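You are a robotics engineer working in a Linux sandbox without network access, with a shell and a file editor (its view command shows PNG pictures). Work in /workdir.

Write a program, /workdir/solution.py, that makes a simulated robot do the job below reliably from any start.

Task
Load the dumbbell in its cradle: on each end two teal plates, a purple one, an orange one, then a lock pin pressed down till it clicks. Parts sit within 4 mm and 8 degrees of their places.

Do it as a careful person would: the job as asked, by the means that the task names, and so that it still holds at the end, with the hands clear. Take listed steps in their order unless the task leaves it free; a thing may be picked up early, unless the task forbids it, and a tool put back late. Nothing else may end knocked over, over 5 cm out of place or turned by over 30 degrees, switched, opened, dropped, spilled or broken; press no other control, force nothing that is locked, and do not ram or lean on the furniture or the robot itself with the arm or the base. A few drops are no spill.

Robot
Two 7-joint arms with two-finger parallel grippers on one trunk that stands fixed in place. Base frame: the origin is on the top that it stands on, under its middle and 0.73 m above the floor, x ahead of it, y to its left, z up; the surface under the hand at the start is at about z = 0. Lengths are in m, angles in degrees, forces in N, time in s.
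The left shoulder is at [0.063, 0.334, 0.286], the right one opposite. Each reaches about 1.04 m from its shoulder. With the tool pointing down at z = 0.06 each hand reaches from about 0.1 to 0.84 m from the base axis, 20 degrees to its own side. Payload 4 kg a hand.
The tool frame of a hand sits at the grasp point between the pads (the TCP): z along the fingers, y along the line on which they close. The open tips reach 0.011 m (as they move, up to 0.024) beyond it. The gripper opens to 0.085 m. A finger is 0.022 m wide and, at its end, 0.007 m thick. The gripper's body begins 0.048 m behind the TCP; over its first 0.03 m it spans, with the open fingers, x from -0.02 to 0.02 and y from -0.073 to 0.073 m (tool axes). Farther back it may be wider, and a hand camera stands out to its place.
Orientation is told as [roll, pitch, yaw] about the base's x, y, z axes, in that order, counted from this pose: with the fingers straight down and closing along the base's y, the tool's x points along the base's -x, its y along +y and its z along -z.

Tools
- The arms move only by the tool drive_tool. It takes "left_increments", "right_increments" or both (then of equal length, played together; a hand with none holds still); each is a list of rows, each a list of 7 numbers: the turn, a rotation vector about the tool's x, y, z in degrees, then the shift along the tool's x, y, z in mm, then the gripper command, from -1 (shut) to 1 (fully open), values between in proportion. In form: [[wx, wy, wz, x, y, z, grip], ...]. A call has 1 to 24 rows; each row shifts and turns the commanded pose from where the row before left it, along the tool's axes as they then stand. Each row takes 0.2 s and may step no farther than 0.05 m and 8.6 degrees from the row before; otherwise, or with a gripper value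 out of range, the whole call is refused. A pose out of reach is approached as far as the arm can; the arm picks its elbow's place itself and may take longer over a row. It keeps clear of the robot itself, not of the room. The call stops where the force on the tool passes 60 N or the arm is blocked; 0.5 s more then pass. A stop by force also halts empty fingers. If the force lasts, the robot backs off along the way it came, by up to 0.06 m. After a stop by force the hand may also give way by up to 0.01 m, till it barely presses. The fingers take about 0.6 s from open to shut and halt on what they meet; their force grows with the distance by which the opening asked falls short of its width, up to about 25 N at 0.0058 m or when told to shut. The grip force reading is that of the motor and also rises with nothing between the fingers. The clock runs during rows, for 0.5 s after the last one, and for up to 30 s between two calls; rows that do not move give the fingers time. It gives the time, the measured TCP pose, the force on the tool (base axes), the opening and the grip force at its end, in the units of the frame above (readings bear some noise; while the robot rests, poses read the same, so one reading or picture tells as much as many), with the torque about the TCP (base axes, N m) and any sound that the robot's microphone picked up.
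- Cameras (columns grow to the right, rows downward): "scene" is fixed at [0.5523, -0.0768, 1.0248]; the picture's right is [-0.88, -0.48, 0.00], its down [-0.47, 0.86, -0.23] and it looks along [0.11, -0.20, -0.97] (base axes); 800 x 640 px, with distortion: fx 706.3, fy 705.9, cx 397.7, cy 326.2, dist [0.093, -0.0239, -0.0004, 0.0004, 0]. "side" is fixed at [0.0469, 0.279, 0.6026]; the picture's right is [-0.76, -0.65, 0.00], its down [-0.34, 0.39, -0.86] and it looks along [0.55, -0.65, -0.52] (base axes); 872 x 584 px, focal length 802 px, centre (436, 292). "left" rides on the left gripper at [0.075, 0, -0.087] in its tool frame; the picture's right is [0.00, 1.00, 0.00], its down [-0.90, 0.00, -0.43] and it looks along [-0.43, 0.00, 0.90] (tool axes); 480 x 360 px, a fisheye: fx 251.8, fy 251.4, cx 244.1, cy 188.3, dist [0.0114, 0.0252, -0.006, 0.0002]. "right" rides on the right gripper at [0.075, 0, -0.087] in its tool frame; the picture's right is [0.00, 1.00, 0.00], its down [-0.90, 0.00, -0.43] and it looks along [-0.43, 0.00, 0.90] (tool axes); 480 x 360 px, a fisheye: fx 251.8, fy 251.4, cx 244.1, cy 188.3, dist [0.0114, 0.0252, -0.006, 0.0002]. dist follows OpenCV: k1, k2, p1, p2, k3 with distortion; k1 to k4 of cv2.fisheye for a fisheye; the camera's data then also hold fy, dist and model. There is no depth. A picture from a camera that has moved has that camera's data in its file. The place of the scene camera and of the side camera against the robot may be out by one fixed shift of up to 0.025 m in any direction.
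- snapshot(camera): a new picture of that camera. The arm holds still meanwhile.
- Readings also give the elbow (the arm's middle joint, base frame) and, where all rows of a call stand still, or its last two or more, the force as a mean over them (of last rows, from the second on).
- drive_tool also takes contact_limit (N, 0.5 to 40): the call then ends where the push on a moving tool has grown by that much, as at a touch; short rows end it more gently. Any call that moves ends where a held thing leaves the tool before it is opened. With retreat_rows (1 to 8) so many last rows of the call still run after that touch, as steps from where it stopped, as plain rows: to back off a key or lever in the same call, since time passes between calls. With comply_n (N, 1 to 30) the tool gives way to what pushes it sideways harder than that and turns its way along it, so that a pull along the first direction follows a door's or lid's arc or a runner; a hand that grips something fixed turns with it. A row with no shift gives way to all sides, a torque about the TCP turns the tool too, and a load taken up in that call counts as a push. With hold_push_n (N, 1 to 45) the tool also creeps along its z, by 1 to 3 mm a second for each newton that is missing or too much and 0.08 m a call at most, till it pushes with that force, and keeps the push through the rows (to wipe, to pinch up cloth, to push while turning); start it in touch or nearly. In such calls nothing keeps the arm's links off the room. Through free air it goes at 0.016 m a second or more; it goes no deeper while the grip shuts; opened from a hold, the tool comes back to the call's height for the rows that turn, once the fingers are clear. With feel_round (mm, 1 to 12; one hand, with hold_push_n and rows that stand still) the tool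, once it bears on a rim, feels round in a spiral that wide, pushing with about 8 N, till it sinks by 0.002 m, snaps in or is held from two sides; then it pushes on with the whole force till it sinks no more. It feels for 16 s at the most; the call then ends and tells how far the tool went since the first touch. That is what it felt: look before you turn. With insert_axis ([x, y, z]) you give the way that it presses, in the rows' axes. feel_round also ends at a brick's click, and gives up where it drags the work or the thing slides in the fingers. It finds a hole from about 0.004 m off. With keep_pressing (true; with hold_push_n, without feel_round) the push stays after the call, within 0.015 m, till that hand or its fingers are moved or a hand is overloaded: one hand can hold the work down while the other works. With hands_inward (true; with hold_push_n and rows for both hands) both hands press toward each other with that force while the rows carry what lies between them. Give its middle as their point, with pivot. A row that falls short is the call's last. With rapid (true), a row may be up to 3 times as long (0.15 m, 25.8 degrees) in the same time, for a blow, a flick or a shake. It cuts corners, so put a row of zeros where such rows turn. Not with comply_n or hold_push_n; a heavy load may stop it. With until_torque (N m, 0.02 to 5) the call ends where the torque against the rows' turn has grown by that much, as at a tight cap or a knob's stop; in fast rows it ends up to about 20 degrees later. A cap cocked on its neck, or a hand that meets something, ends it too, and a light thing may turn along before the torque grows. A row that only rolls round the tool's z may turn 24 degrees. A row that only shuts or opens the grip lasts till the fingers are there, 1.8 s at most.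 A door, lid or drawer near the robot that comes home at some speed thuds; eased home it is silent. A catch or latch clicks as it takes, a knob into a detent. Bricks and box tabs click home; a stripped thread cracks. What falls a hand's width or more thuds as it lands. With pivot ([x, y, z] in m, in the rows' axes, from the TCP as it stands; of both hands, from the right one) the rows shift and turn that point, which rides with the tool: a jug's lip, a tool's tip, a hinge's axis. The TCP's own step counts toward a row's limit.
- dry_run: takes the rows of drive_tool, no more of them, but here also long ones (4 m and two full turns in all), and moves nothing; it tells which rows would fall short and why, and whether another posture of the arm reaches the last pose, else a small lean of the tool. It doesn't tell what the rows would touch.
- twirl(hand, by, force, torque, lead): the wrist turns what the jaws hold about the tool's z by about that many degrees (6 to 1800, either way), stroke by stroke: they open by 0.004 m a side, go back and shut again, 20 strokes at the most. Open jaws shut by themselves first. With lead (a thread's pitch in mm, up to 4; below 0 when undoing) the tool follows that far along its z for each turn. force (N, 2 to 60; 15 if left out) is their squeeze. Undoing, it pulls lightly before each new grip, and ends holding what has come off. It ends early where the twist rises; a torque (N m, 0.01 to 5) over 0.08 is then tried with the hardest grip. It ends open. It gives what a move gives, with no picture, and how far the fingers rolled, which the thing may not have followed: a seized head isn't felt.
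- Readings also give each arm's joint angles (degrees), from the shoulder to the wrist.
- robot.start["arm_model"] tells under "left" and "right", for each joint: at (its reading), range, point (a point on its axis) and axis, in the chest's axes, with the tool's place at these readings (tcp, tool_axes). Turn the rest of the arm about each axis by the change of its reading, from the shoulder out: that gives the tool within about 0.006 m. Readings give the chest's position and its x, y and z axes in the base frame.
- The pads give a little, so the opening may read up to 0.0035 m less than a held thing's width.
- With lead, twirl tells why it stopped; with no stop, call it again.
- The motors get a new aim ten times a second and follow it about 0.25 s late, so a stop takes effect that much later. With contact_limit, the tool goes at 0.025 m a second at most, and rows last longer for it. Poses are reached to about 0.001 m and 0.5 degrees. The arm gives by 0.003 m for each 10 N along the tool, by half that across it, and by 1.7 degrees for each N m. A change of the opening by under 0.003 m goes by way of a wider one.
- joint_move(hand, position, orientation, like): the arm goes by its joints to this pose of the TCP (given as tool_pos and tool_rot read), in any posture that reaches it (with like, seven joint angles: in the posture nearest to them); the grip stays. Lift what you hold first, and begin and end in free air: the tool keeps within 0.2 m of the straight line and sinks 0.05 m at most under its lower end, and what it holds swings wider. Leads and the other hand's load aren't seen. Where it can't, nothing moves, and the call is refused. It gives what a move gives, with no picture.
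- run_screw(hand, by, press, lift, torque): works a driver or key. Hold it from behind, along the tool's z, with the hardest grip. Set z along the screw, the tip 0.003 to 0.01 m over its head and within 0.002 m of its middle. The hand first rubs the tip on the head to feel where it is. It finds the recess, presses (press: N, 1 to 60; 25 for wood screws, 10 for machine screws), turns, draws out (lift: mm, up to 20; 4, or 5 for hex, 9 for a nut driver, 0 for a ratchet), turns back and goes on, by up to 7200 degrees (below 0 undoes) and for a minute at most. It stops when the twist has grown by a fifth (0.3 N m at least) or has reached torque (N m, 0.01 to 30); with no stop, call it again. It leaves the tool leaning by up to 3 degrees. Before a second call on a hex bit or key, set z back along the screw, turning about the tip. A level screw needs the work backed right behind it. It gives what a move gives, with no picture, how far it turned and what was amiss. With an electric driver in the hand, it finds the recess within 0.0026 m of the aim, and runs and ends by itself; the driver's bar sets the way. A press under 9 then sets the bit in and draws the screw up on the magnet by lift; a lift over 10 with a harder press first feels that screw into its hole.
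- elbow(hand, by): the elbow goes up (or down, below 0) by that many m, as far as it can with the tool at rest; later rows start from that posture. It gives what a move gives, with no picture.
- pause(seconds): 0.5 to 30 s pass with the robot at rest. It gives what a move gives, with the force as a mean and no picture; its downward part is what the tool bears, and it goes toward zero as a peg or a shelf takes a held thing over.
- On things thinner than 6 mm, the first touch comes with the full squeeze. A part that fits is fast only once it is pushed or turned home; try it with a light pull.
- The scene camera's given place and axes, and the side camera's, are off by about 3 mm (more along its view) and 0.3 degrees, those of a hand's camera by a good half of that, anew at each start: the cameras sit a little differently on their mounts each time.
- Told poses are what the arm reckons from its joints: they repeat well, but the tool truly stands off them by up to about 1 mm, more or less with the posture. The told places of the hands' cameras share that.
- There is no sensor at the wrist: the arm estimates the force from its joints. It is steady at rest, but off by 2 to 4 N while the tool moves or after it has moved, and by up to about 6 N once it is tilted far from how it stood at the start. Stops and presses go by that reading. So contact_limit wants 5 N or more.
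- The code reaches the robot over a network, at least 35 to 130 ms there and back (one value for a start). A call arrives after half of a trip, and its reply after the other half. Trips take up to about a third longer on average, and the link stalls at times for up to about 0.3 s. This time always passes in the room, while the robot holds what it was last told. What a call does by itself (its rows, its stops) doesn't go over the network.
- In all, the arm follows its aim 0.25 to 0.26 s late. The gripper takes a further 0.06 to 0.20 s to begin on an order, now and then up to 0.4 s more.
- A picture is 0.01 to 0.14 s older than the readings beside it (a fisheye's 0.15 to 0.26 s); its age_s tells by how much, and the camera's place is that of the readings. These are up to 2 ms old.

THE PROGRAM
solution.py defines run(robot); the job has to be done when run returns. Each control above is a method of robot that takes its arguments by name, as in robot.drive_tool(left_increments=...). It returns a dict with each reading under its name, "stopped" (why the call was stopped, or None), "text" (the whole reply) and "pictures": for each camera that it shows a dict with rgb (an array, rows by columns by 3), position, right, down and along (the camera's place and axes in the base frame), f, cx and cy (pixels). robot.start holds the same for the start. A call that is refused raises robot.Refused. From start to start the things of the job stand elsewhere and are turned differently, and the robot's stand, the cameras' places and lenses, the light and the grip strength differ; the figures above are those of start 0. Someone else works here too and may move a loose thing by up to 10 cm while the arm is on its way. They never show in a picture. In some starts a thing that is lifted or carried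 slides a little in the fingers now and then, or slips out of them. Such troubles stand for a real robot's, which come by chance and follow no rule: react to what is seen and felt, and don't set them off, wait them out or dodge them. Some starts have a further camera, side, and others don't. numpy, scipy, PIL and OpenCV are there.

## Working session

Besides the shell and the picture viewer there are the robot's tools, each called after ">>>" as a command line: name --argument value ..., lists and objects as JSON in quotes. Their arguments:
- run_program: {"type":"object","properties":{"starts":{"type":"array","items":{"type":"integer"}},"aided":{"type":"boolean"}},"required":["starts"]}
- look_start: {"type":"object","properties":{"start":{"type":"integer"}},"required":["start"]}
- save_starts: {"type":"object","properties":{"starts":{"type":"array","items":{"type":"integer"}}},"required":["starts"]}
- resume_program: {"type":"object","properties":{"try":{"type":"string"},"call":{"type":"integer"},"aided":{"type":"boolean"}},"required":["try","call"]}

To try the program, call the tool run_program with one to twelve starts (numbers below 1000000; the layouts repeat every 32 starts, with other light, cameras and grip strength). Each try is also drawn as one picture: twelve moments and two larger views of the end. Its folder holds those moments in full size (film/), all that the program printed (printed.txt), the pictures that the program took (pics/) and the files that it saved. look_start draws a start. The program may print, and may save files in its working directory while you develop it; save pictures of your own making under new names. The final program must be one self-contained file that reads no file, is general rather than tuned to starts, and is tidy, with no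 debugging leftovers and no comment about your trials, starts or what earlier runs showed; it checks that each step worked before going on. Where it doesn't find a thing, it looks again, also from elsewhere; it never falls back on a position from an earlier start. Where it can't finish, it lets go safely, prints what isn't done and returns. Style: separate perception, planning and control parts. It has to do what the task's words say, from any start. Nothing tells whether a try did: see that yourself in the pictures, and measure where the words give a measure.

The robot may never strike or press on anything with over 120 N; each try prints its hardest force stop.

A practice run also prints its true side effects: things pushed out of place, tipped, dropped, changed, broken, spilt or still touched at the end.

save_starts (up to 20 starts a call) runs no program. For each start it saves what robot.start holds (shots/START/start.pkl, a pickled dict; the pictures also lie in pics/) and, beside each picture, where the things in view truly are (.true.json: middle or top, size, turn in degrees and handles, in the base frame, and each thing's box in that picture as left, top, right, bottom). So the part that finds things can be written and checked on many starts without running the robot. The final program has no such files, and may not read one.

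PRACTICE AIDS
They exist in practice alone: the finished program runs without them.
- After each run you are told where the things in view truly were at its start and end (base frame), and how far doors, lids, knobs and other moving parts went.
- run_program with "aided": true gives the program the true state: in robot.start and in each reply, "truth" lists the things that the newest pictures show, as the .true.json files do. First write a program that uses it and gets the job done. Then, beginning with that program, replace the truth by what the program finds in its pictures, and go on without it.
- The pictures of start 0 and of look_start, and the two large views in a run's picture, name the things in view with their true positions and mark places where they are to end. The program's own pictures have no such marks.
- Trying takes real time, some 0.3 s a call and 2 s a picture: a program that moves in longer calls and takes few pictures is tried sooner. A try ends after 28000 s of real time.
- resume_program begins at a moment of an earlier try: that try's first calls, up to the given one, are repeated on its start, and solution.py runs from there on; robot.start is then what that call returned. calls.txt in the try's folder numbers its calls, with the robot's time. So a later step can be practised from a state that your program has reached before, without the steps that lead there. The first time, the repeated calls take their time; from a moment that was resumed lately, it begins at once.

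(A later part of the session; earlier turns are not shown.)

```bash
cd /workdir && cat src/00_head.py src/10_geometry.py src/20_shapes.py
```

```text
"""Loads the adjustable dumbbell: the bar into its cradle, four plates on each end, two lock pins."""

import functools
import itertools
from collections import namedtuple

import cv2
import numpy as np
from scipy import linalg, ndimage
from scipy.spatial import ConvexHull
from scipy.spatial.transform import Rotation
# ======================================================================================
# Geometry: poses are 4 x 4 matrices, shapes are lists of convex solids
# ======================================================================================

MM = 0.001
X, Y, Z = np.eye(3)


def unit(v):
    v = np.asarray(v, float)
    return v / (np.linalg.norm(v, axis=-1, keepdims=True) + 1e-12)


def turn(axis, degrees):
    return Rotation.from_rotvec(unit(axis) * np.radians(degrees)).as_matrix()


def pose(position=(0, 0, 0), axes=None):
    result = np.eye(4)
    result[:3, 3] = position
    if axes is not None:
        result[:3, :3] = axes
    return result


def inverse(frame):
    return pose(-frame[:3, :3].T @ frame[:3, 3], frame[:3, :3].T)


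def apply(frame, points):
    return np.asarray(points, float) @ frame[:3, :3].T + frame[:3, 3]


def shifted(frame, offset):
    return pose(frame[:3, 3] + offset, frame[:3, :3])


def turned(frame, axis, degrees, pivot=None):
    """The frame after a turn about an axis through the pivot (its own origin if none)."""
    pivot = frame[:3, 3] if pivot is None else np.asarray(pivot)
    rotation = turn(axis, degrees)
    return pose(pivot + rotation @ (frame[:3, 3] - pivot), rotation @ frame[:3, :3])


def twist_pose(twist):
    """A pose from a shift (m) and a rotation vector (rad)."""
    return pose(twist[:3], Rotation.from_rotvec(twist[3:]).as_matrix())


def pose_twist(frame):
    return np.r_[frame[:3, 3], Rotation.from_matrix(frame[:3, :3]).as_rotvec()]


def separation(a, b):
    """Distance (m) and angle (degrees) between two poses."""
    twist = pose_twist(inverse(a) @ b)
    return np.linalg.norm(twist[:3]), np.degrees(np.linalg.norm(twist[3:]))


def angle_between(a, b):
    return np.degrees(np.arccos(np.clip((unit(a) * unit(b)).sum(-1), -1, 1)))


def axes_from(z, y):
    """Right-handed axes with this z, and y as near as can be to the given one."""
    z = unit(z)
    y = unit(y - (y @ z) * z)
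    return np.column_stack([np.cross(y, z), y, z])


def axes_along(x):
    """Right-handed axes with this x, and z as near to upright as can be."""
    x = unit(x)
    y = unit(np.cross(Z if abs(x[2]) < 0.99 else Y, x))
    return np.column_stack([x, y, np.cross(x, y)])


def heading(degrees):
    return turn(Z, degrees)[:, 0]


def bearing(direction):
    return np.degrees(np.arctan2(direction[1], direction[0]))


def wrapped(degrees, period=360.0):
    return (degrees + period / 2) % period - period / 2


class Solid:
    """A convex body of one material."""

    def __init__(self, corners, material=None):
        self.corners = np.asarray(corners, float)
        self.material = material
        hull = ConvexHull(self.corners)
        planes, face = np.unique(hull.equations.round(7), axis=0, return_inverse=True)
        face = face.ravel()
        self.normals, self.offsets = planes[:, :3], -planes[:, 3]
        own, slot = np.indices(hull.neighbors.shape).reshape(2, -1)
        other = hull.neighbors[own, slot]
        keep = (own < other) & (face[own] != face[other])
        own, slot, other = own[keep], slot[keep], other[keep]
        self.edge_faces = np.column_stack([face[own], face[other]])
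        self.edge_from = self.corners[hull.simplices[own, (slot + 1) % 3]]
        self.edge_to = self.corners[hull.simplices[own, (slot + 2) % 3]]
        self.triangles = self.corners[hull.simplices]
        self.centre = self.corners.mean(0)
        self.radius = np.linalg.norm(self.corners - self.centre, axis=1).max()

    def distance(self, points):
        """A lower bound of the distance to each point; negative inside."""
        return (points @ self.normals.T - self.offsets).max(-1)

    def entry(self, origin, rays):
        """How far each unit ray runs till it meets the solid; infinite where it misses."""
        result = np.full(len(rays), np.inf)
        towards = self.centre - origin
        near = towards @ towards - (rays @ towards) ** 2 < self.radius ** 2
        if near.any():
            slope = rays[near] @ self.normals.T
            slope[np.abs(slope) < 1e-12] = 1e-12
            reach = (self.offsets - self.normals @ origin) / slope
            enter = np.where(slope < 0, reach, -np.inf).max(1)
            leave = np.where(slope > 0, reach, np.inf).min(1)
            result[near] = np.where((enter < leave) & (enter > 0), enter, np.inf)
        return result

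    def _along_edges(self, chosen, spacing):
        start, step = self.edge_from[chosen], self.edge_to[chosen] - self.edge_from[chosen]
        length = np.linalg.norm(step, axis=1)
        ends = np.cumsum(length)
        places = np.arange(spacing / 2, ends[-1] if len(ends) else 0, spacing)
        index = np.searchsorted(ends, places)
        share = 1 - (ends[index] - places) / length[index]
        return start[index] + share[:, None] * step[index], unit(step[index])

    def outline(self, eye, spacing):
        """Points of the outline as seen from the eye, and the outward direction at each."""
        facing = self.normals @ eye > self.offsets
        points, tangents = self._along_edges(np.not_equal(*facing[self.edge_faces.T]), spacing)
        outward = unit(np.cross(tangents, points - eye))
        return points, outward * np.sign(((points - self.centre) * outward).sum(1))[:, None]

    def skin(self, spacing):
        """Points that cover the surface."""
        points = [self.corners, self._along_edges(slice(None), spacing)[0]]
        for a, b, c in self.triangles:
            count = int(max(np.linalg.norm(b - a), np.linalg.norm(c - a)) / spacing) + 1
            u, v = np.mgrid[1:count, 1:count].reshape(2, -1, 1) / count
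            points.append((a + u * (b - a) + v * (c - a))[(u + v < 1)[:, 0]])
        points = np.vstack(points)
        _, first = np.unique(np.floor(points / spacing), axis=0, return_index=True)
        return points[first]


def box(xs, ys, zs, material=None):
    """A box from its ranges in mm."""
    return Solid(np.array(list(itertools.product(xs, ys, zs))) * MM, material)


def prism(xs, section, material=None):
    """A convex (y, z) section drawn out along x; in mm."""
    return Solid(np.array([(x, y, z) for x in xs for y, z in section]) * MM, material)


def lathe(profile, material=None, sides=40):
    """A convex (x, radius) profile turned about the x axis; in mm."""
    angles = np.arange(sides) * 2 * np.pi / sides
    return Solid(np.array([(x, r * np.cos(a), r * np.sin(a))
                           for x, r in profile for a in angles]) * MM, material)


class Spot:
    """The round mouth of a hole in a solid's surface; in mm."""

    def __init__(self, centre, normal, radius, material):
        self.centre, self.normal = np.array(centre, float) * MM, unit(normal)
        self.radius, self.material = radius * MM, material

    def outline(self, eye, spacing):
        if unit(eye - self.centre) @ self.normal < 0.45:
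            return np.empty((0, 3)), np.empty((0, 3))
        count = max(12, int(2 * np.pi * self.radius / spacing))
        angles = np.arange(count) * 2 * np.pi / count
        _, u, v = axes_along(self.normal).T
        outward = np.outer(np.cos(angles), u) + np.outer(np.sin(angles), v)
        points = self.centre + self.radius * outward
        across = unit(np.cross(np.cross(self.normal, outward), points - eye))
        return points, across * np.sign((across * outward).sum(1))[:, None]


class Shape:
    """Solids and the spots on them, in a frame of their own."""

    def __init__(self, solids, spots=(), spacing=4 * MM):
        self.solids, self.spots, self.spacing = solids, spots, spacing
        corners = np.vstack([solid.corners for solid in solids])
        self.low, self.high = corners.min(0), corners.max(0)

    def skin(self):
        return np.vstack([solid.skin(self.spacing) for solid in self.solids])


class Thing:
    """A shape at a pose in the base frame."""

    def __init__(self, kind, shape, frame):
        self.kind, self.shape, self.frame = kind, shape, frame

    @property
    def position(self):
        return self.frame[:3, 3]

    @property
    def axis(self):
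        return self.frame[:3, 0]

    def at(self, frame):
        return Thing(self.kind, self.shape, frame)

    @property
    def skin(self):
        return apply(self.frame, self.shape.skin)

    @property
    def bounds(self):
        """The lowest and the highest corner of a box round it, along the base's axes."""
        middle = apply(self.frame, (self.shape.low + self.shape.high) / 2)
        half = np.abs(self.frame[:3, :3]) @ (self.shape.high - self.shape.low) / 2
        return middle - half, middle + half

    def distances(self, points, enough):
        """The distances (negative inside) of those points that may be nearer than `enough`."""
        local = apply(inverse(self.frame), points)
        local = local[((local > self.shape.low - enough) & (local < self.shape.high + enough)).all(1)]
        if not len(local):
            return np.empty(0)
        return np.min([solid.distance(local) for solid in self.shape.solids], axis=0)

    def clearance(self, points, enough):
        return self.distances(points, enough).min(initial=enough)

    def cast(self, eye, rays):
        """For each ray, how far it runs to this thing and the material that it meets."""
        origin, local = apply(inverse(self.frame), eye), rays @ self.frame[:3, :3]
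        depths = np.array([solid.entry(origin, local) for solid in self.shape.solids])
        materials = np.array([solid.material or "" for solid in self.shape.solids])
        return depths.min(0), materials[depths.argmin(0)]
# ======================================================================================
# The shapes of the kit and of the gripper (sizes in mm, named lengths in m)
# ======================================================================================

ENDS = {-1: "near", 1: "far"}
LOADING_ORDER = ("teal", "teal", "purple", "orange")
PLATE_RADIUS = {"teal": 44.3 * MM, "purple": 34.6 * MM, "orange": 27.6 * MM}
PLATE_THICKNESS = {"teal": 11.5 * MM, "purple": 9.9 * MM, "orange": 8.2 * MM}
PLATE_SAG = 1 * MM                              # a plate's middle under the axis of its sleeve
SEAT_HEIGHT = 59 * MM                           # the bar's axis over the bench, in the cradle
COLLAR_FACE, PIN_HOLE, BAR_END = 54 * MM, 105.5 * MM, 123 * MM      # from the bar's middle
SLEEVE_RADIUS, HANDLE_RADIUS, BAR_BLOCK = 10 * MM, 13 * MM, 28 * MM
PIN_HEAD, PIN_SHAFT, PIN_RADIUS = 17 * MM, 25 * MM, 9 * MM
RACK_FLOOR, RACK_BLOCK = 10 * MM, 24 * MM
RACK_SLOTS = (-90, -45, 0, 45)
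RACK_HOLE = np.array([90, 0, 38]) * MM


def plate_place(index):
    """How far from the bar's middle the middle of this plate belongs."""
    thicknesses = [PLATE_THICKNESS[colour] for colour in LOADING_ORDER[:index + 1]]
    return COLLAR_FACE + sum(thicknesses) - thicknesses[-1] / 2


def pin_mouth(end):
    """Where a pin enters this end of the bar, in the bar's frame."""
    return np.array([end * PIN_HOLE, 0, SLEEVE_RADIUS])


def mirrored(values, side):
    return [side * value for value in values]


def plate_shape(colour):
    radius, half, bevel = PLATE_RADIUS[colour] / MM, PLATE_THICKNESS[colour] / MM / 2, 2
    return Shape([lathe([(-half, radius - bevel), (bevel - half, radius),
                         (half - bevel, radius), (half, radius - bevel)], colour)])


def bar_shape():
    """x runs along the bar; z points out of the faces marked TOP."""
    key = [(-14, 14), (14, 14), (14, -6), (6, -14), (-6, -14), (-14, -6)]
    solids, spots = [lathe([(-32, 13), (32, 13)], "black", 24)], []
    for side in (-1, 1):
        solids += [prism(mirrored((32, 50), side), key, "steel"),
                   lathe([(side * 50, 20), (side * COLLAR_FACE / MM, 20)], "steel", 32),
                   lathe([(side * 54, 10), (side * 120, 10), (side * 122.5, 7.5)], "steel", 24)]
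        spots += [Spot((side * PIN_HOLE / MM, 0, up * 9.8), up * Z, 2.9, "hole") for up in (-1, 1)]
    return Shape(solids, spots)


def pin_shape():
    """The origin is the middle of the head; x points to the tip."""
    half, tip = PIN_HEAD / MM / 2, (PIN_HEAD / 2 + PIN_SHAFT) / MM
    return Shape([lathe([(-half, 7.8), (1.2 - half, 9), (half, 9)], "red", 24),
                  lathe([(half, 2.5), (tip - 2.5, 2.5), (tip, 1.2)], "steel", 12)])


def notched_post(xs, half_width, floor, seat, top, material):
    """Two cheeks and a sill round the notch that takes one of the bar's blocks."""
    solids = [box(xs, (-half_width, half_width), (floor, seat - 14), material)]
    for side in (-1, 1):
        cheek = [(6.5, seat - 14), (15.5, seat - 5), (half_width, seat - 5), (half_width, seat - 14)]
        horn = [(15.5, seat - 5), (15.5, top - 3), (18, top), (half_width, top), (half_width, seat - 5)]
        solids += [prism(xs, [(side * y, z) for y, z in part], material) for part in (cheek, horn)]
    return solids


def cradle_shape():
    solids = [box((-99, 99), (-54, 54), (0, 12), "black")]
    for side in (-1, 1):
        solids.append(box(mirrored((99, 121), side), (-11.5, 11.5), (0, 4), "black"))
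        solids += notched_post(mirrored((34, 48), side), 30, 12, SEAT_HEIGHT / MM, 62, "black")
    return Shape(solids)


def rest_shape():
    solids = [box((-55, 55), (-30, 30), (3, 10), "wood")]
    for side in (-1, 1):
        solids += notched_post(mirrored((34, 48), side), 29, 10, 32, 37, "wood")
    return Shape(solids)


def rack_shape():
    """x points to the block that holds a pin."""
    solids = [box((-110, 110), (-30, 30), (3, 10), "wood"), box((78, 102), (-12, 12), (10, 38), "wood")]
    for slot in RACK_SLOTS:
        solids += [box((slot + side * 6.5, slot + side * 11), (-27, 27), (10, 19), "wood") for side in (-1, 1)]
    return Shape(solids, [Spot(RACK_HOLE / MM, Z, 3.2, "hole")])


SHAPES = {"bar": bar_shape(), "pin": pin_shape(), "cradle": cradle_shape(), "rest": rest_shape(),
          "rack": rack_shape(), **{colour: plate_shape(colour) for colour in PLATE_RADIUS}}
BENCH = Thing("bench", Shape([box((-2000, 2000), (-2000, 2000), (-400, 0))]), pose())


def make(kind, frame):
    return Thing(kind, SHAPES[kind], frame)


def name_of(thing):
    return f"{thing.kind} plate" if thing.kind in PLATE_RADIUS else thing.kind


def finger_reach(gap):
    """How far the finger tips stand beyond the TCP at this opening."""
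    return np.sqrt(0.0575 ** 2 - (gap / 2 - 0.0055) ** 2) - 0.033


@functools.lru_cache(maxsize=None)
def gripper_shape(gap_mm):
    """The fingers, their links and the gripper's body in the tool frame."""
    h, tip = gap_mm / 2, finger_reach(gap_mm * MM) / MM
    crank = (62 - 5 * (1 - gap_mm / 85) ** 2, -89.5 + 24 * (1 - gap_mm / 85))

    def link(width, side, *joints):
        angles = np.arange(8) * np.pi / 4
        return prism((-width, width), [(side * (y + 6.5 * np.cos(a)), z + 6.5 * np.sin(a))
                                       for y, z in joints for a in angles])

    solids = []
    for side in (-1, 1):
        solids += [box((-11, 11), mirrored((h, h + 7.5), side), (tip - 38, tip), "black"),
                   prism((-7.5, 7.5), [(side * (h + y), tip + z) for y, z in
                                       ((7, -1), (13, -4), (14.5, -40), (7, -40))]),
                   link(13.5, side, (h + 7.7, tip - 44.5), (h + 25.7, tip - 51)),
                   link(19.5, side, (h + 7.7, tip - 51), (13.2, -77.5)),
                   link(13.5, side, (h + 25.7, tip - 51), crank)]
    body = [box((-20, 20), (-24, 24), (-70, -50)), box((-19, 19), (-43, 43), (-140, -64)),
            box((-30, 30), (-38, 38), (-145, -66))]
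    return Shape(solids + body)


def wrist_shape():
    """The camera, its bracket and the wrist in the tool frame."""
    housing = [(x, y, z) for y in (-23, 23) for x, z in ((54, -95), (96, -75), (112, -108), (70, -128))]
    angles = np.arange(16) * np.pi / 8
    wrist = [(48 * np.cos(a), 48 * np.sin(a), z) for a in angles for z in (-125, -360)]
    bracket = box((30, 80), (-12, 12), (-150, -110))
    return Shape([Solid(np.array(housing) * MM), Solid(np.array(wrist) * MM), bracket], spacing=10 * MM)


WRIST = wrist_shape()
```

```bash
cd /workdir && cat src/30_pictures.py src/40_search.py
```

```text
# ======================================================================================
# Perception, part 1: pictures, colours and fitting shapes to their outlines
# ======================================================================================

# Material: hue angle in the chroma plane, its tolerance (degrees) and the typical chroma.
HUES = {"teal": (180, 30, 0.16), "purple": (-67, 28, 0.16), "red": (2, 13, 0.25),
        "orange": (28, 11, 0.24), "wood": (46, 16, 0.11), "warm": (35, 22, 0.18)}
MIXTURES = {"plate": ("teal", "purple", "orange"), "rack": ("wood", "plate")}


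class Camera:
    """The correction to a camera's told place, shared by all its pictures."""

    def __init__(self):
        self.correction = np.eye(4)


class View:
    """One picture, the lens it was taken with and the things known to stand in its way."""

    def __init__(self, picture, camera, blockers=()):
        self.camera, self.blockers = camera, list(blockers)
        axes = np.column_stack([picture["right"], picture["down"], picture["along"]])
        self.told = pose(picture["position"], Rotation.from_matrix(axes).as_matrix())
        self.focal = np.array([picture["f"], picture.get("fy", picture["f"])])
        self.centre = np.array([picture["cx"], picture["cy"]])
        self.fisheye = picture.get("model") == "fisheye"
        self.distortion = np.asarray(picture.get("dist", np.zeros(5)), float)
        self.rgb = self._balanced(np.asarray(picture["rgb"], np.float32))
        self._maps = {}

    @staticmethod
    def _balanced(rgb):
        """The picture scaled so that the bench top is a neutral 1."""
        pixels = rgb[::3, ::3].reshape(-1, 3)
        value = pixels.max(1)
        pale = (value - pixels.min(1) < 0.25 * value) & (value > np.percentile(value, 55)) & (value < 250)
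        return rgb / (np.median(pixels[pale], axis=0) if pale.sum() > 100 else np.float32(190))

    @property
    def frame(self):
        return self.told @ self.camera.correction

    @property
    def eye(self):
        return self.frame[:3, 3]

    def _lens(self, local):
        x, y, z = np.moveaxis(local, -1, 0)
        k = self.distortion
        if self.fisheye:
            radius = np.hypot(x, y) + 1e-12
            angle = np.minimum(np.arctan2(radius, z), 1.6)
            gain = angle * np.polyval([*k[3::-1], 1], angle ** 2) / radius
            a, b = x * gain, y * gain
        else:
            z = np.maximum(z, 0.5 * np.hypot(x, y) + 1e-6)
            a, b = x / z, y / z
            r2 = a * a + b * b
            gain = np.polyval([k[4], k[1], k[0], 1], r2)
            a, b = (a * gain + 2 * k[2] * a * b + k[3] * (r2 + 2 * a * a),
                    b * gain + 2 * k[3] * a * b + k[2] * (r2 + 2 * b * b))
        return np.stack([a, b], -1) * self.focal + self.centre

    def project(self, points):
        return self._lens(apply(inverse(self.frame), points))

    def rays(self, pixels):
        """Unit directions, in the base frame, of what these pixels show."""
        pixels = np.asarray(pixels, float)
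        flat = (pixels - self.centre) / self.focal
        for _ in range(8):
            radius = np.linalg.norm(flat, axis=-1, keepdims=True) + 1e-12
            if self.fisheye:
                local = np.concatenate([flat * np.sin(radius) / radius, np.cos(radius)], -1)
            else:
                local = np.concatenate([flat, np.ones_like(radius)], -1)
            flat = flat + (pixels - self._lens(local)) / self.focal
        return unit(local) @ self.frame[:3, :3].T

    def on_level(self, pixels, height):
        rays = self.rays(pixels)
        return self.eye + rays * (height - self.eye[2]) / np.minimum(rays[..., 2:], -1e-3)

    def covers(self, pixels, margin=4):
        size = np.array(self.rgb.shape[1::-1])
        inside = ((pixels > margin) & (pixels < size - 1 - margin)).all(-1)
        if self.fisheye:
            inside &= np.linalg.norm(pixels - self.centre, axis=-1) < 1.05 * self.focal[0]
        return inside

    def sees(self, points, things):
        """Whether each point lies in the picture with none of the things in front of it."""
        depth = np.linalg.norm(points - self.eye, axis=1)
        rays = unit(points - self.eye)
        seen = self.covers(self.project(points))
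        for thing in things:
            seen &= thing.cast(self.eye, rays)[0] > depth - 1.5 * MM
        return seen

    def map(self, material):
        """How much each pixel looks like the material, from 0 to 1."""
        if material in MIXTURES:
            return np.max([self.map(part) for part in MIXTURES[material]], axis=0)
        if material not in self._maps:
            red, green, blue = np.moveaxis(cv2.GaussianBlur(self.rgb, (0, 0), 0.6), -1, 0)
            total = red + green + blue + 0.05
            a, b = (red - green) / total, (green - blue) / total
            chroma = np.hypot(a, b)
            if material in HUES:
                hue, tolerance, typical = HUES[material]
                off = wrapped(np.degrees(np.arctan2(b, a)) - hue) / tolerance
                floor = 0.45 if material == "orange" else 0.2
                score = np.clip((chroma / typical - floor) / (0.9 - floor), 0, 1) * np.exp(-off ** 4)
            elif material == "light":
                score = np.log(total)
            elif material == "edge":
                slope = np.hypot(*np.gradient(cv2.GaussianBlur(total / 3, (0, 0), 0.8)))
                score = cv2.GaussianBlur(np.clip((slope - 0.008) / 0.04, 0, 1), (0, 0), 1.0)
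            else:
                neutral = np.clip((0.09 - chroma) / 0.04, 0, 1)
                level = (0.6 - total / 3) / 0.3 if material == "black" else (total / 3 - 0.4) / 0.3
                score = np.clip(level, 0, 1) * neutral
            self._maps[material] = score.astype(np.float32)
        return self._maps[material]

    @staticmethod
    def sample(image, pixels):
        """The image, interpolated at a 2-D or 1-D array of pixels."""
        grid = pixels.astype(np.float32).reshape(len(pixels), -1, 2)
        values = cv2.remap(image, grid, None, cv2.INTER_LINEAR, borderMode=cv2.BORDER_REPLICATE)
        return values.reshape(pixels.shape[:-1] + image.shape[2:])


class Outline:
    """The stretches of a thing's outline that a view should show, and where it does show them.

    Reach and errors are in pixels; in a close view, in as many as span a millimetre.
    """

    STEP = 0.5

    def __init__(self, thing, view, others, reach):
        self.thing, self.view = thing, view
        self.zoom = max(1.0, MM * view.focal[0] / np.linalg.norm(thing.position - view.eye))
        self._predict(others)
        self.trust = np.select([self.materials == "steel", self.materials == "hole"], [0.4, 2.0], 1.0)
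        self.found = np.zeros(len(self.local), bool)
        self.targets = self.pixels.copy()
        for material in set(self.materials):
            self._search(np.flatnonzero(self.materials == material), material, round(reach * self.zoom))

    def _predict(self, others):
        thing, view = self.thing, self.view
        eye = apply(inverse(thing.frame), view.eye)
        pixel = np.linalg.norm(eye) / view.focal[0]
        local, outward, materials, on_spot = [], [], [], []
        for part in (*thing.shape.solids, *thing.shape.spots):
            if part.material:
                points, directions = part.outline(eye, 3 * pixel)
                local.append(points)
                outward.append(directions)
                materials += [part.material] * len(points)
                on_spot += [isinstance(part, Spot)] * len(points)
        local, outward = np.vstack(local), np.vstack(outward) @ thing.frame[:3, :3].T
        materials, on_spot = np.array(materials, str), np.array(on_spot, bool)
        points = apply(thing.frame, local)
        others = [other for other in (*others, *view.blockers) if other is not thing]
        things = [thing, *others]
        beside = points + 2.5 * pixel * outward
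        keep = view.sees(points + 0.3 * pixel * outward, [thing])
        keep &= view.sees(beside, others) & view.sees(points - 1.5 * pixel * outward, others)
        casts = [other.cast(view.eye, unit(beside - view.eye)) for other in things]
        depths, behind = np.array([c[0] for c in casts]), np.array([c[1] for c in casts])
        nearest = behind[depths.argmin(0), np.arange(len(points))]
        keep &= on_spot | np.isinf(depths.min(0)) | ((nearest != materials) & (nearest != ""))
        # Its highlights are like wood, so orange needs its narrow range of hues only in front of wood.
        materials = np.where((materials == "orange") & ~np.isin(nearest, ("wood", "red")), "warm", materials)
        self.local, self.materials = local[keep], materials[keep]
        points, outward = points[keep], outward[keep]
        self.pixels = view.project(points)
        along = view.project(points + 1e-4 * np.cross(outward, unit(points - view.eye))) - self.pixels
        normals = unit(np.column_stack([along[:, 1], -along[:, 0]]))
        side = ((view.project(points + 1e-4 * outward) - self.pixels) * normals).sum(1)
        self.normals = normals * np.sign(side)[:, None]

    def _search(self, chosen, material, reach):
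        """Looks along each normal for the step from the material to what lies behind it."""
        offsets = np.arange(-reach - 3, reach + 3.01, self.STEP)
        lines = self.pixels[chosen, None] + offsets[:, None] * self.normals[chosen, None]
        colour = View.sample(self.view.rgb, lines)
        kernel = np.array([1, 1, 1, 1, 0, -1, -1, -1, -1]) / 4
        contrast = ndimage.correlate1d(colour, kernel, axis=1, mode="nearest")
        if material == "steel":
            score = np.minimum(np.abs(contrast).mean(-1) / 0.25, 1.5)
        elif material == "hole":
            score = np.minimum(-contrast.mean(-1) / 0.3, 1.5)
        else:
            likeness = View.sample(self.view.map(material), lines)
            score = ndimage.correlate1d(likeness, kernel, axis=1, mode="nearest")
            score = score * (0.75 + np.minimum(np.abs(contrast).mean(-1), 0.25))
        rated = np.where(np.abs(offsets) <= reach, score * np.exp(-0.4 * (offsets / reach) ** 2), -1)
        rows, best = np.arange(len(chosen)), rated.argmax(1)
        peak = (score[rows, best] >= score[rows, best - 1]) & (score[rows, best] >= score[rows, best + 1])
        self.found[chosen] = (score[rows, best] > 0.25) & (peak | (np.abs(offsets[best]) < reach - 1))
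        window = best[:, None] + np.arange(-3, 4)
        slope = colour[rows[:, None], window - 1] - colour[rows[:, None], window + 1]
        weight = np.maximum((slope * contrast[rows, best][:, None]).sum(-1), 0) ** 2 + 1e-12
        offset = (weight * offsets[window]).sum(1) / weight.sum(1)
        self.targets[chosen] += offset[:, None] * self.normals[chosen]

    def errors(self):
        """How far outside the predicted outline each edge was found."""
        points = apply(self.thing.frame, self.local)
        return ((self.targets - self.view.project(points)) * self.normals).sum(1) / self.zoom

    def gradients(self):
        """How the outline moves with a twist of the thing, and with one of the camera."""
        points = apply(self.thing.frame, self.local)
        pixels = self.view.project(points)
        pull = np.column_stack([((self.view.project(points + 1e-5 * axis) - pixels) * self.normals).sum(1)
                                for axis in np.eye(3)]) / 1e-5 / self.zoom
        own, seen = pull @ self.thing.frame[:3, :3], pull @ self.view.frame[:3, :3]
        in_camera = apply(inverse(self.view.frame), points)
        return (np.hstack([own, np.cross(self.local, own)]),
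                -np.hstack([seen, np.cross(in_camera, seen)]))


def leeway(shift, angle, axes=np.eye(3)):
    """How far a pose may be off along and about the axes (mm, degrees), as a stiffness matrix."""
    deviations = np.maximum(np.r_[np.ones(3) * shift * MM, np.ones(3) * np.radians(angle)], 1e-7)
    both = np.kron(np.eye(2), axes)
    return both @ np.diag(deviations ** -2) @ both.T


def fit(things, views, leeways, others=(), reaches=(8, 5, 3, 2), camera_leeway=None):
    """Moves the things (and, if asked, the views' camera) till their outlines match the views."""
    camera = views[0].camera
    anchors, camera_anchor = [thing.frame.copy() for thing in things], camera.correction.copy()
    own_axes = [np.kron(np.eye(2), anchor[:3, :3]) for anchor in anchors]
    stiffness = linalg.block_diag(*(axes.T @ allowed @ axes for axes, allowed in zip(own_axes, leeways)),
                                  leeway(0, 0) if camera_leeway is None else camera_leeway)
    for index, thing in enumerate(things):
        if thing.kind == "pin" or thing.kind in PLATE_RADIUS:       # its spin does not show
            stiffness[6 * index + 3, 6 * index + 3] += 1e14
    for reach in reaches:
        outlines = [(index, Outline(thing, view, (*things, *others), reach))
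                    for index, thing in enumerate(things) for view in views]
        outlines = [(index, outline) for index, outline in outlines if outline.found.any()]
        for scale in (reach, reach / 2.5, max(reach / 5, 0.5)):
            drift = np.concatenate([*(pose_twist(inverse(a) @ t.frame) for a, t in zip(anchors, things)),
                                    pose_twist(inverse(camera_anchor) @ camera.correction)])
            normal, right = stiffness.copy(), -stiffness @ drift
            for index, outline in outlines:
                errors = outline.errors()
                weights = outline.found * outline.trust / (1 + (errors / scale) ** 2) ** 2
                jacobian = np.hstack(outline.gradients())
                slots = np.r_[6 * index:6 * index + 6, len(right) - 6:len(right)]
                normal[np.ix_(slots, slots)] += jacobian.T @ (jacobian * weights[:, None])
                right[slots] += jacobian.T @ (weights * errors)
            step = np.linalg.solve(normal, right).reshape(-1, 6)
            for thing, twist in zip(things, step):
                thing.frame = thing.frame @ twist_pose(twist)
            if camera_leeway is not None:
                camera.correction = camera.correction @ twist_pose(step[-1])


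def agreement(thing, views, others=()):
    """The share of the thing's outline that the views show in its place, and that outline's length."""
    outlines = [Outline(thing, view, others, 3) for view in views]
    length = sum(outline.trust.sum() for outline in outlines)
    shown = sum(outline.trust[outline.found & (np.abs(outline.errors()) < 1.3)].sum() for outline in outlines)
    return shown / max(length, 1), length
# ======================================================================================
# Perception, part 2: searching the views for a thing that may be anywhere on the bench
# ======================================================================================

def ring(radius, count, x=0.0):
    angles = np.arange(count) * 2 * np.pi / count
    return np.column_stack([np.full(count, x), radius * np.cos(angles), radius * np.sin(angles)])


def lattice(xs, ys, zs):
    return np.array(list(itertools.product(xs, ys, zs)), float) * MM


def border(half_x, half_y, z):
    return np.vstack([lattice(np.linspace(-half_x, half_x, 9), (-half_y, half_y), [z]),
                      lattice((-half_x, half_x), np.array([-0.5, 0.5]) * half_y, [z]).repeat(2, 0)])


def plate_pattern(colour):
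    radius = PLATE_RADIUS[colour]
    return [(colour, np.vstack([ring(radius - 3 * MM, 16), ring(0.6 * radius, 6)]), 1.0),
            (colour, ring(radius + 6 * MM, 12), -0.4)]


SLEEVE_XS = (-116, -98, -80, -62, 62, 80, 98, 116)

# For each kind: points of its own frame, the material that they show, and whether it speaks
# for the thing (weight above 0) or against it. The first entry is the thing's main colour.
PATTERNS = {
    **{colour: plate_pattern(colour) for colour in PLATE_RADIUS},
    "pin": [("red", np.vstack([ring(6.5 * MM, 5, 6 * MM), ring(6.5 * MM, 5, -6 * MM)]), 0.8),
            ("red", ring(16 * MM, 8), -0.4), ("edge", lattice((20, 25, 30), [0], [0]), 0.2)],
    "bar": [("black", lattice((-26, -13, 0, 13, 26), (-8, 0, 8), [0]), 0.55),
            ("steel", lattice((-41, 41), (-8, 0, 8), [0]), 0.3), ("black", lattice(SLEEVE_XS, (-4, 4), [0]), -0.7),
            ("edge", lattice(SLEEVE_XS, (-9.5, 9.5), [0]), 0.5), ("edge", lattice(SLEEVE_XS, (-19, 19), [0]), -0.2)],
    "cradle": [("black", np.vstack([border(93, 48, 12), lattice((-105, 105), (-7, 7), [4])]), 0.8),
               ("black", border(107, 62, 6), -0.7), ("edge", border(99, 54, 10), 0.4)],
    "rack": [("rack", border(104, 25, 10), 1.0), ("wood", border(117, 38, 8), -0.7),
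             ("wood", lattice((82, 98), (-8, 8), [38]), 0.3), ("plate", lattice(RACK_SLOTS, [0], [55]), 0.3)],
    "rest": [("wood", border(50, 25, 12), 1.0), ("wood", border(64, 40, 8), -0.7)],
}


def attitudes(pitches, yaw_span, yaw_step):
    """Axes whose x points up or down by the pitches, at all yaws."""
    return np.array([turn(Z, yaw) @ turn(Y, pitch) for pitch in pitches
                     for yaw in np.arange(0, yaw_span, yaw_step if abs(pitch) < 90 else yaw_span)])


STANDING = np.array([1.0, 1.0, 0.0, 0.0, 0.0, 1.0])
LOOSE = np.ones(6)

# For each kind: the heights (mm) and attitudes to try, and which of its six freedoms it has.
POSTURES = {
    **{colour: (np.arange(5, 70, 10), attitudes((0, -35, 35, 90), 180, 20), LOOSE) for colour in PLATE_RADIUS},
    "pin": (np.array([9, 20, 33, 46, 62, 78]), attitudes((0, -90, 90), 360, 20), LOOSE),
    "bar": (np.array([20, 32, 45, 60]), attitudes([0], 180, 6), LOOSE * [1, 1, 1, 0, 0.5, 0.5]),
    "cradle": (np.array([0]), attitudes([0], 180, 10), STANDING),
    "rack": (np.array([0]), attitudes([0], 360, 10), STANDING),
    "rest": (np.array([0]), attitudes([0], 180, 10), STANDING),
}


class Search:
    """Rates poses by the colours that the views show at the points of a kind's pattern."""

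    SHRINK = 2

    def __init__(self, views, low, high):
        self.views, self.low, self.high = views, low, high
        self.random = np.random.default_rng(0)
        self.rays, self.depths, self.known = [], [], []
        for view in views:
            rows, columns = np.mgrid[:view.rgb.shape[0]:self.SHRINK, :view.rgb.shape[1]:self.SHRINK]
            pixels = np.stack([columns, rows], -1)
            self.rays.append(view.rays(pixels.reshape(-1, 2)))
            self.depths.append(np.where(view.covers(pixels), np.float32(9), np.float32(0)))
            for blocker in view.blockers:
                self._cover(len(self.rays) - 1, blocker)

    def _cover(self, index, thing):
        eye, rays, depth = self.views[index].eye, self.rays[index], self.depths[index].reshape(-1)
        towards = apply(thing.frame, (thing.shape.low + thing.shape.high) / 2) - eye
        radius = np.linalg.norm(thing.shape.high - thing.shape.low) / 2
        near = towards @ towards - (rays @ towards) ** 2 < radius ** 2
        depth[near] = np.minimum(depth[near], thing.cast(eye, rays[near])[0])

    def add(self, thing):
        """From now on, what lies in or behind this thing counts as unseen."""
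        self.known.append(thing)
        for index in range(len(self.views)):
            self._cover(index, thing)

    def evidence(self, material, points, cell=None):
        """For each row of points: their mean likeness to the material, and the share of them in sight."""
        shape, points = points.shape[:-1], points.reshape(-1, 3)
        source = slice(None)
        if cell:
            cells = np.rint(points / cell).astype(np.int64)
            _, first, source = np.unique(cells @ [1 << 24, 1 << 12, 1], return_index=True, return_inverse=True)
            points = cells[first] * cell
        total, count = 0, 0
        for view, depth in zip(self.views, self.depths):
            pixels = view.project(points)
            column, row = np.rint(pixels / self.SHRINK).astype(int).T
            nearest = depth[row.clip(0, depth.shape[0] - 1), column.clip(0, depth.shape[1] - 1)]
            seen = (np.linalg.norm(points - view.eye, axis=-1) < nearest + 2 * MM) & view.covers(pixels)
            total = total + ndimage.map_coordinates(view.map(material), pixels.T[::-1], order=1) * seen
            count = count + seen
        total, count = (values[source].reshape(shape).sum(-1) for values in (total, count))
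        return total / np.maximum(count, 1), count / (shape[-1] * len(self.views))

    def rate(self, kind, frames, cell=None):
        score, sight = 0, None
        for material, points, weight in PATTERNS[kind]:
            placed = points @ frames[:, :3, :3].transpose(0, 2, 1) + frames[:, None, :3, 3]
            likeness, share = self.evidence(material, placed, cell)
            score, sight = score + weight * likeness, share if sight is None else sight
        return score * np.minimum(sight / 0.25, 1)

    def _seeds(self, kind, most):
        """Places at which the views agree on the kind's main colour."""
        xs, ys = (np.arange(low, high, 6 * MM) for low, high in zip(self.low, self.high))
        places = np.stack(np.meshgrid(xs, ys, POSTURES[kind][0] * MM), -1).reshape(-1, 3)
        for thing in self.known:
            if thing.kind == "rack" and POSTURES[kind][2] is STANDING:
                places = places[(np.abs(apply(inverse(thing.frame), places)) > thing.shape.high + 20 * MM).any(1)]
        around = np.vstack([np.eye(3), -np.eye(3)]) * (16 if kind in PLATE_RADIUS else 4) * MM
        likeness, _ = self.evidence(PATTERNS[kind][0][0], np.maximum(places, [-9, -9, 9 * MM])[:, None] + around,
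                                    3 * MM)
        best = np.argsort(-likeness - 0.2 * self.random.random(len(places)) * (likeness > 0.3))[:most]
        return places[best[likeness[best] > 0.3]]

    def climb(self, kind, frames, shift=6 * MM, angle=np.radians(10)):
        """Each frame moved to a better rated one nearby, and their ratings."""
        count, tries = len(frames), 40
        for scale in (1, 1, 0.6, 0.6, 0.35, 0.2):
            twists = self.random.normal(size=(count, tries, 6)) * scale * POSTURES[kind][2]
            twists *= self.random.random((count, tries, 6)) < 0.6
            twists[:, 0] = 0
            steps = np.tile(np.eye(4), (count, tries, 1, 1))
            steps[..., :3, :3] = Rotation.from_rotvec(twists[..., 3:].reshape(-1, 3) * angle).as_matrix(
                ).reshape(count, tries, 3, 3)
            steps[..., :3, 3] = twists[..., :3] * shift
            trials = frames[:, None] @ steps
            scores = self.rate(kind, trials.reshape(-1, 4, 4)).reshape(count, tries)
            frames = trials[np.arange(count), scores.argmax(1)]
        return frames, scores.max(1)

    def candidates(self, kind, count):
        """The best rated poses that differ from each other, best first, with their ratings."""
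        axes = POSTURES[kind][1]
        seeds = self._seeds(kind, 60000 // len(axes))
        if not len(seeds):
            return []
        frames = np.tile(np.eye(4), (len(seeds), len(axes), 1, 1))
        frames[..., :3, :3], frames[..., :3, 3] = axes, seeds[:, None]
        frames = frames.reshape(-1, 4, 4)
        frames, _ = self._distinct(frames, self.rate(kind, frames, 3 * MM), 3 * count)
        return list(zip(*self._distinct(*self.climb(kind, frames), count)))

    @staticmethod
    def _distinct(frames, scores, count):
        chosen, left = [], np.ones(len(frames), bool)
        while len(chosen) < count and left.any():
            best = np.flatnonzero(left)[scores[left].argmax()]
            chosen.append(best)
            left &= np.linalg.norm(frames[:, :3, 3] - frames[best, :3, 3], axis=1) > 16 * MM
        return frames[chosen], scores[chosen]
```

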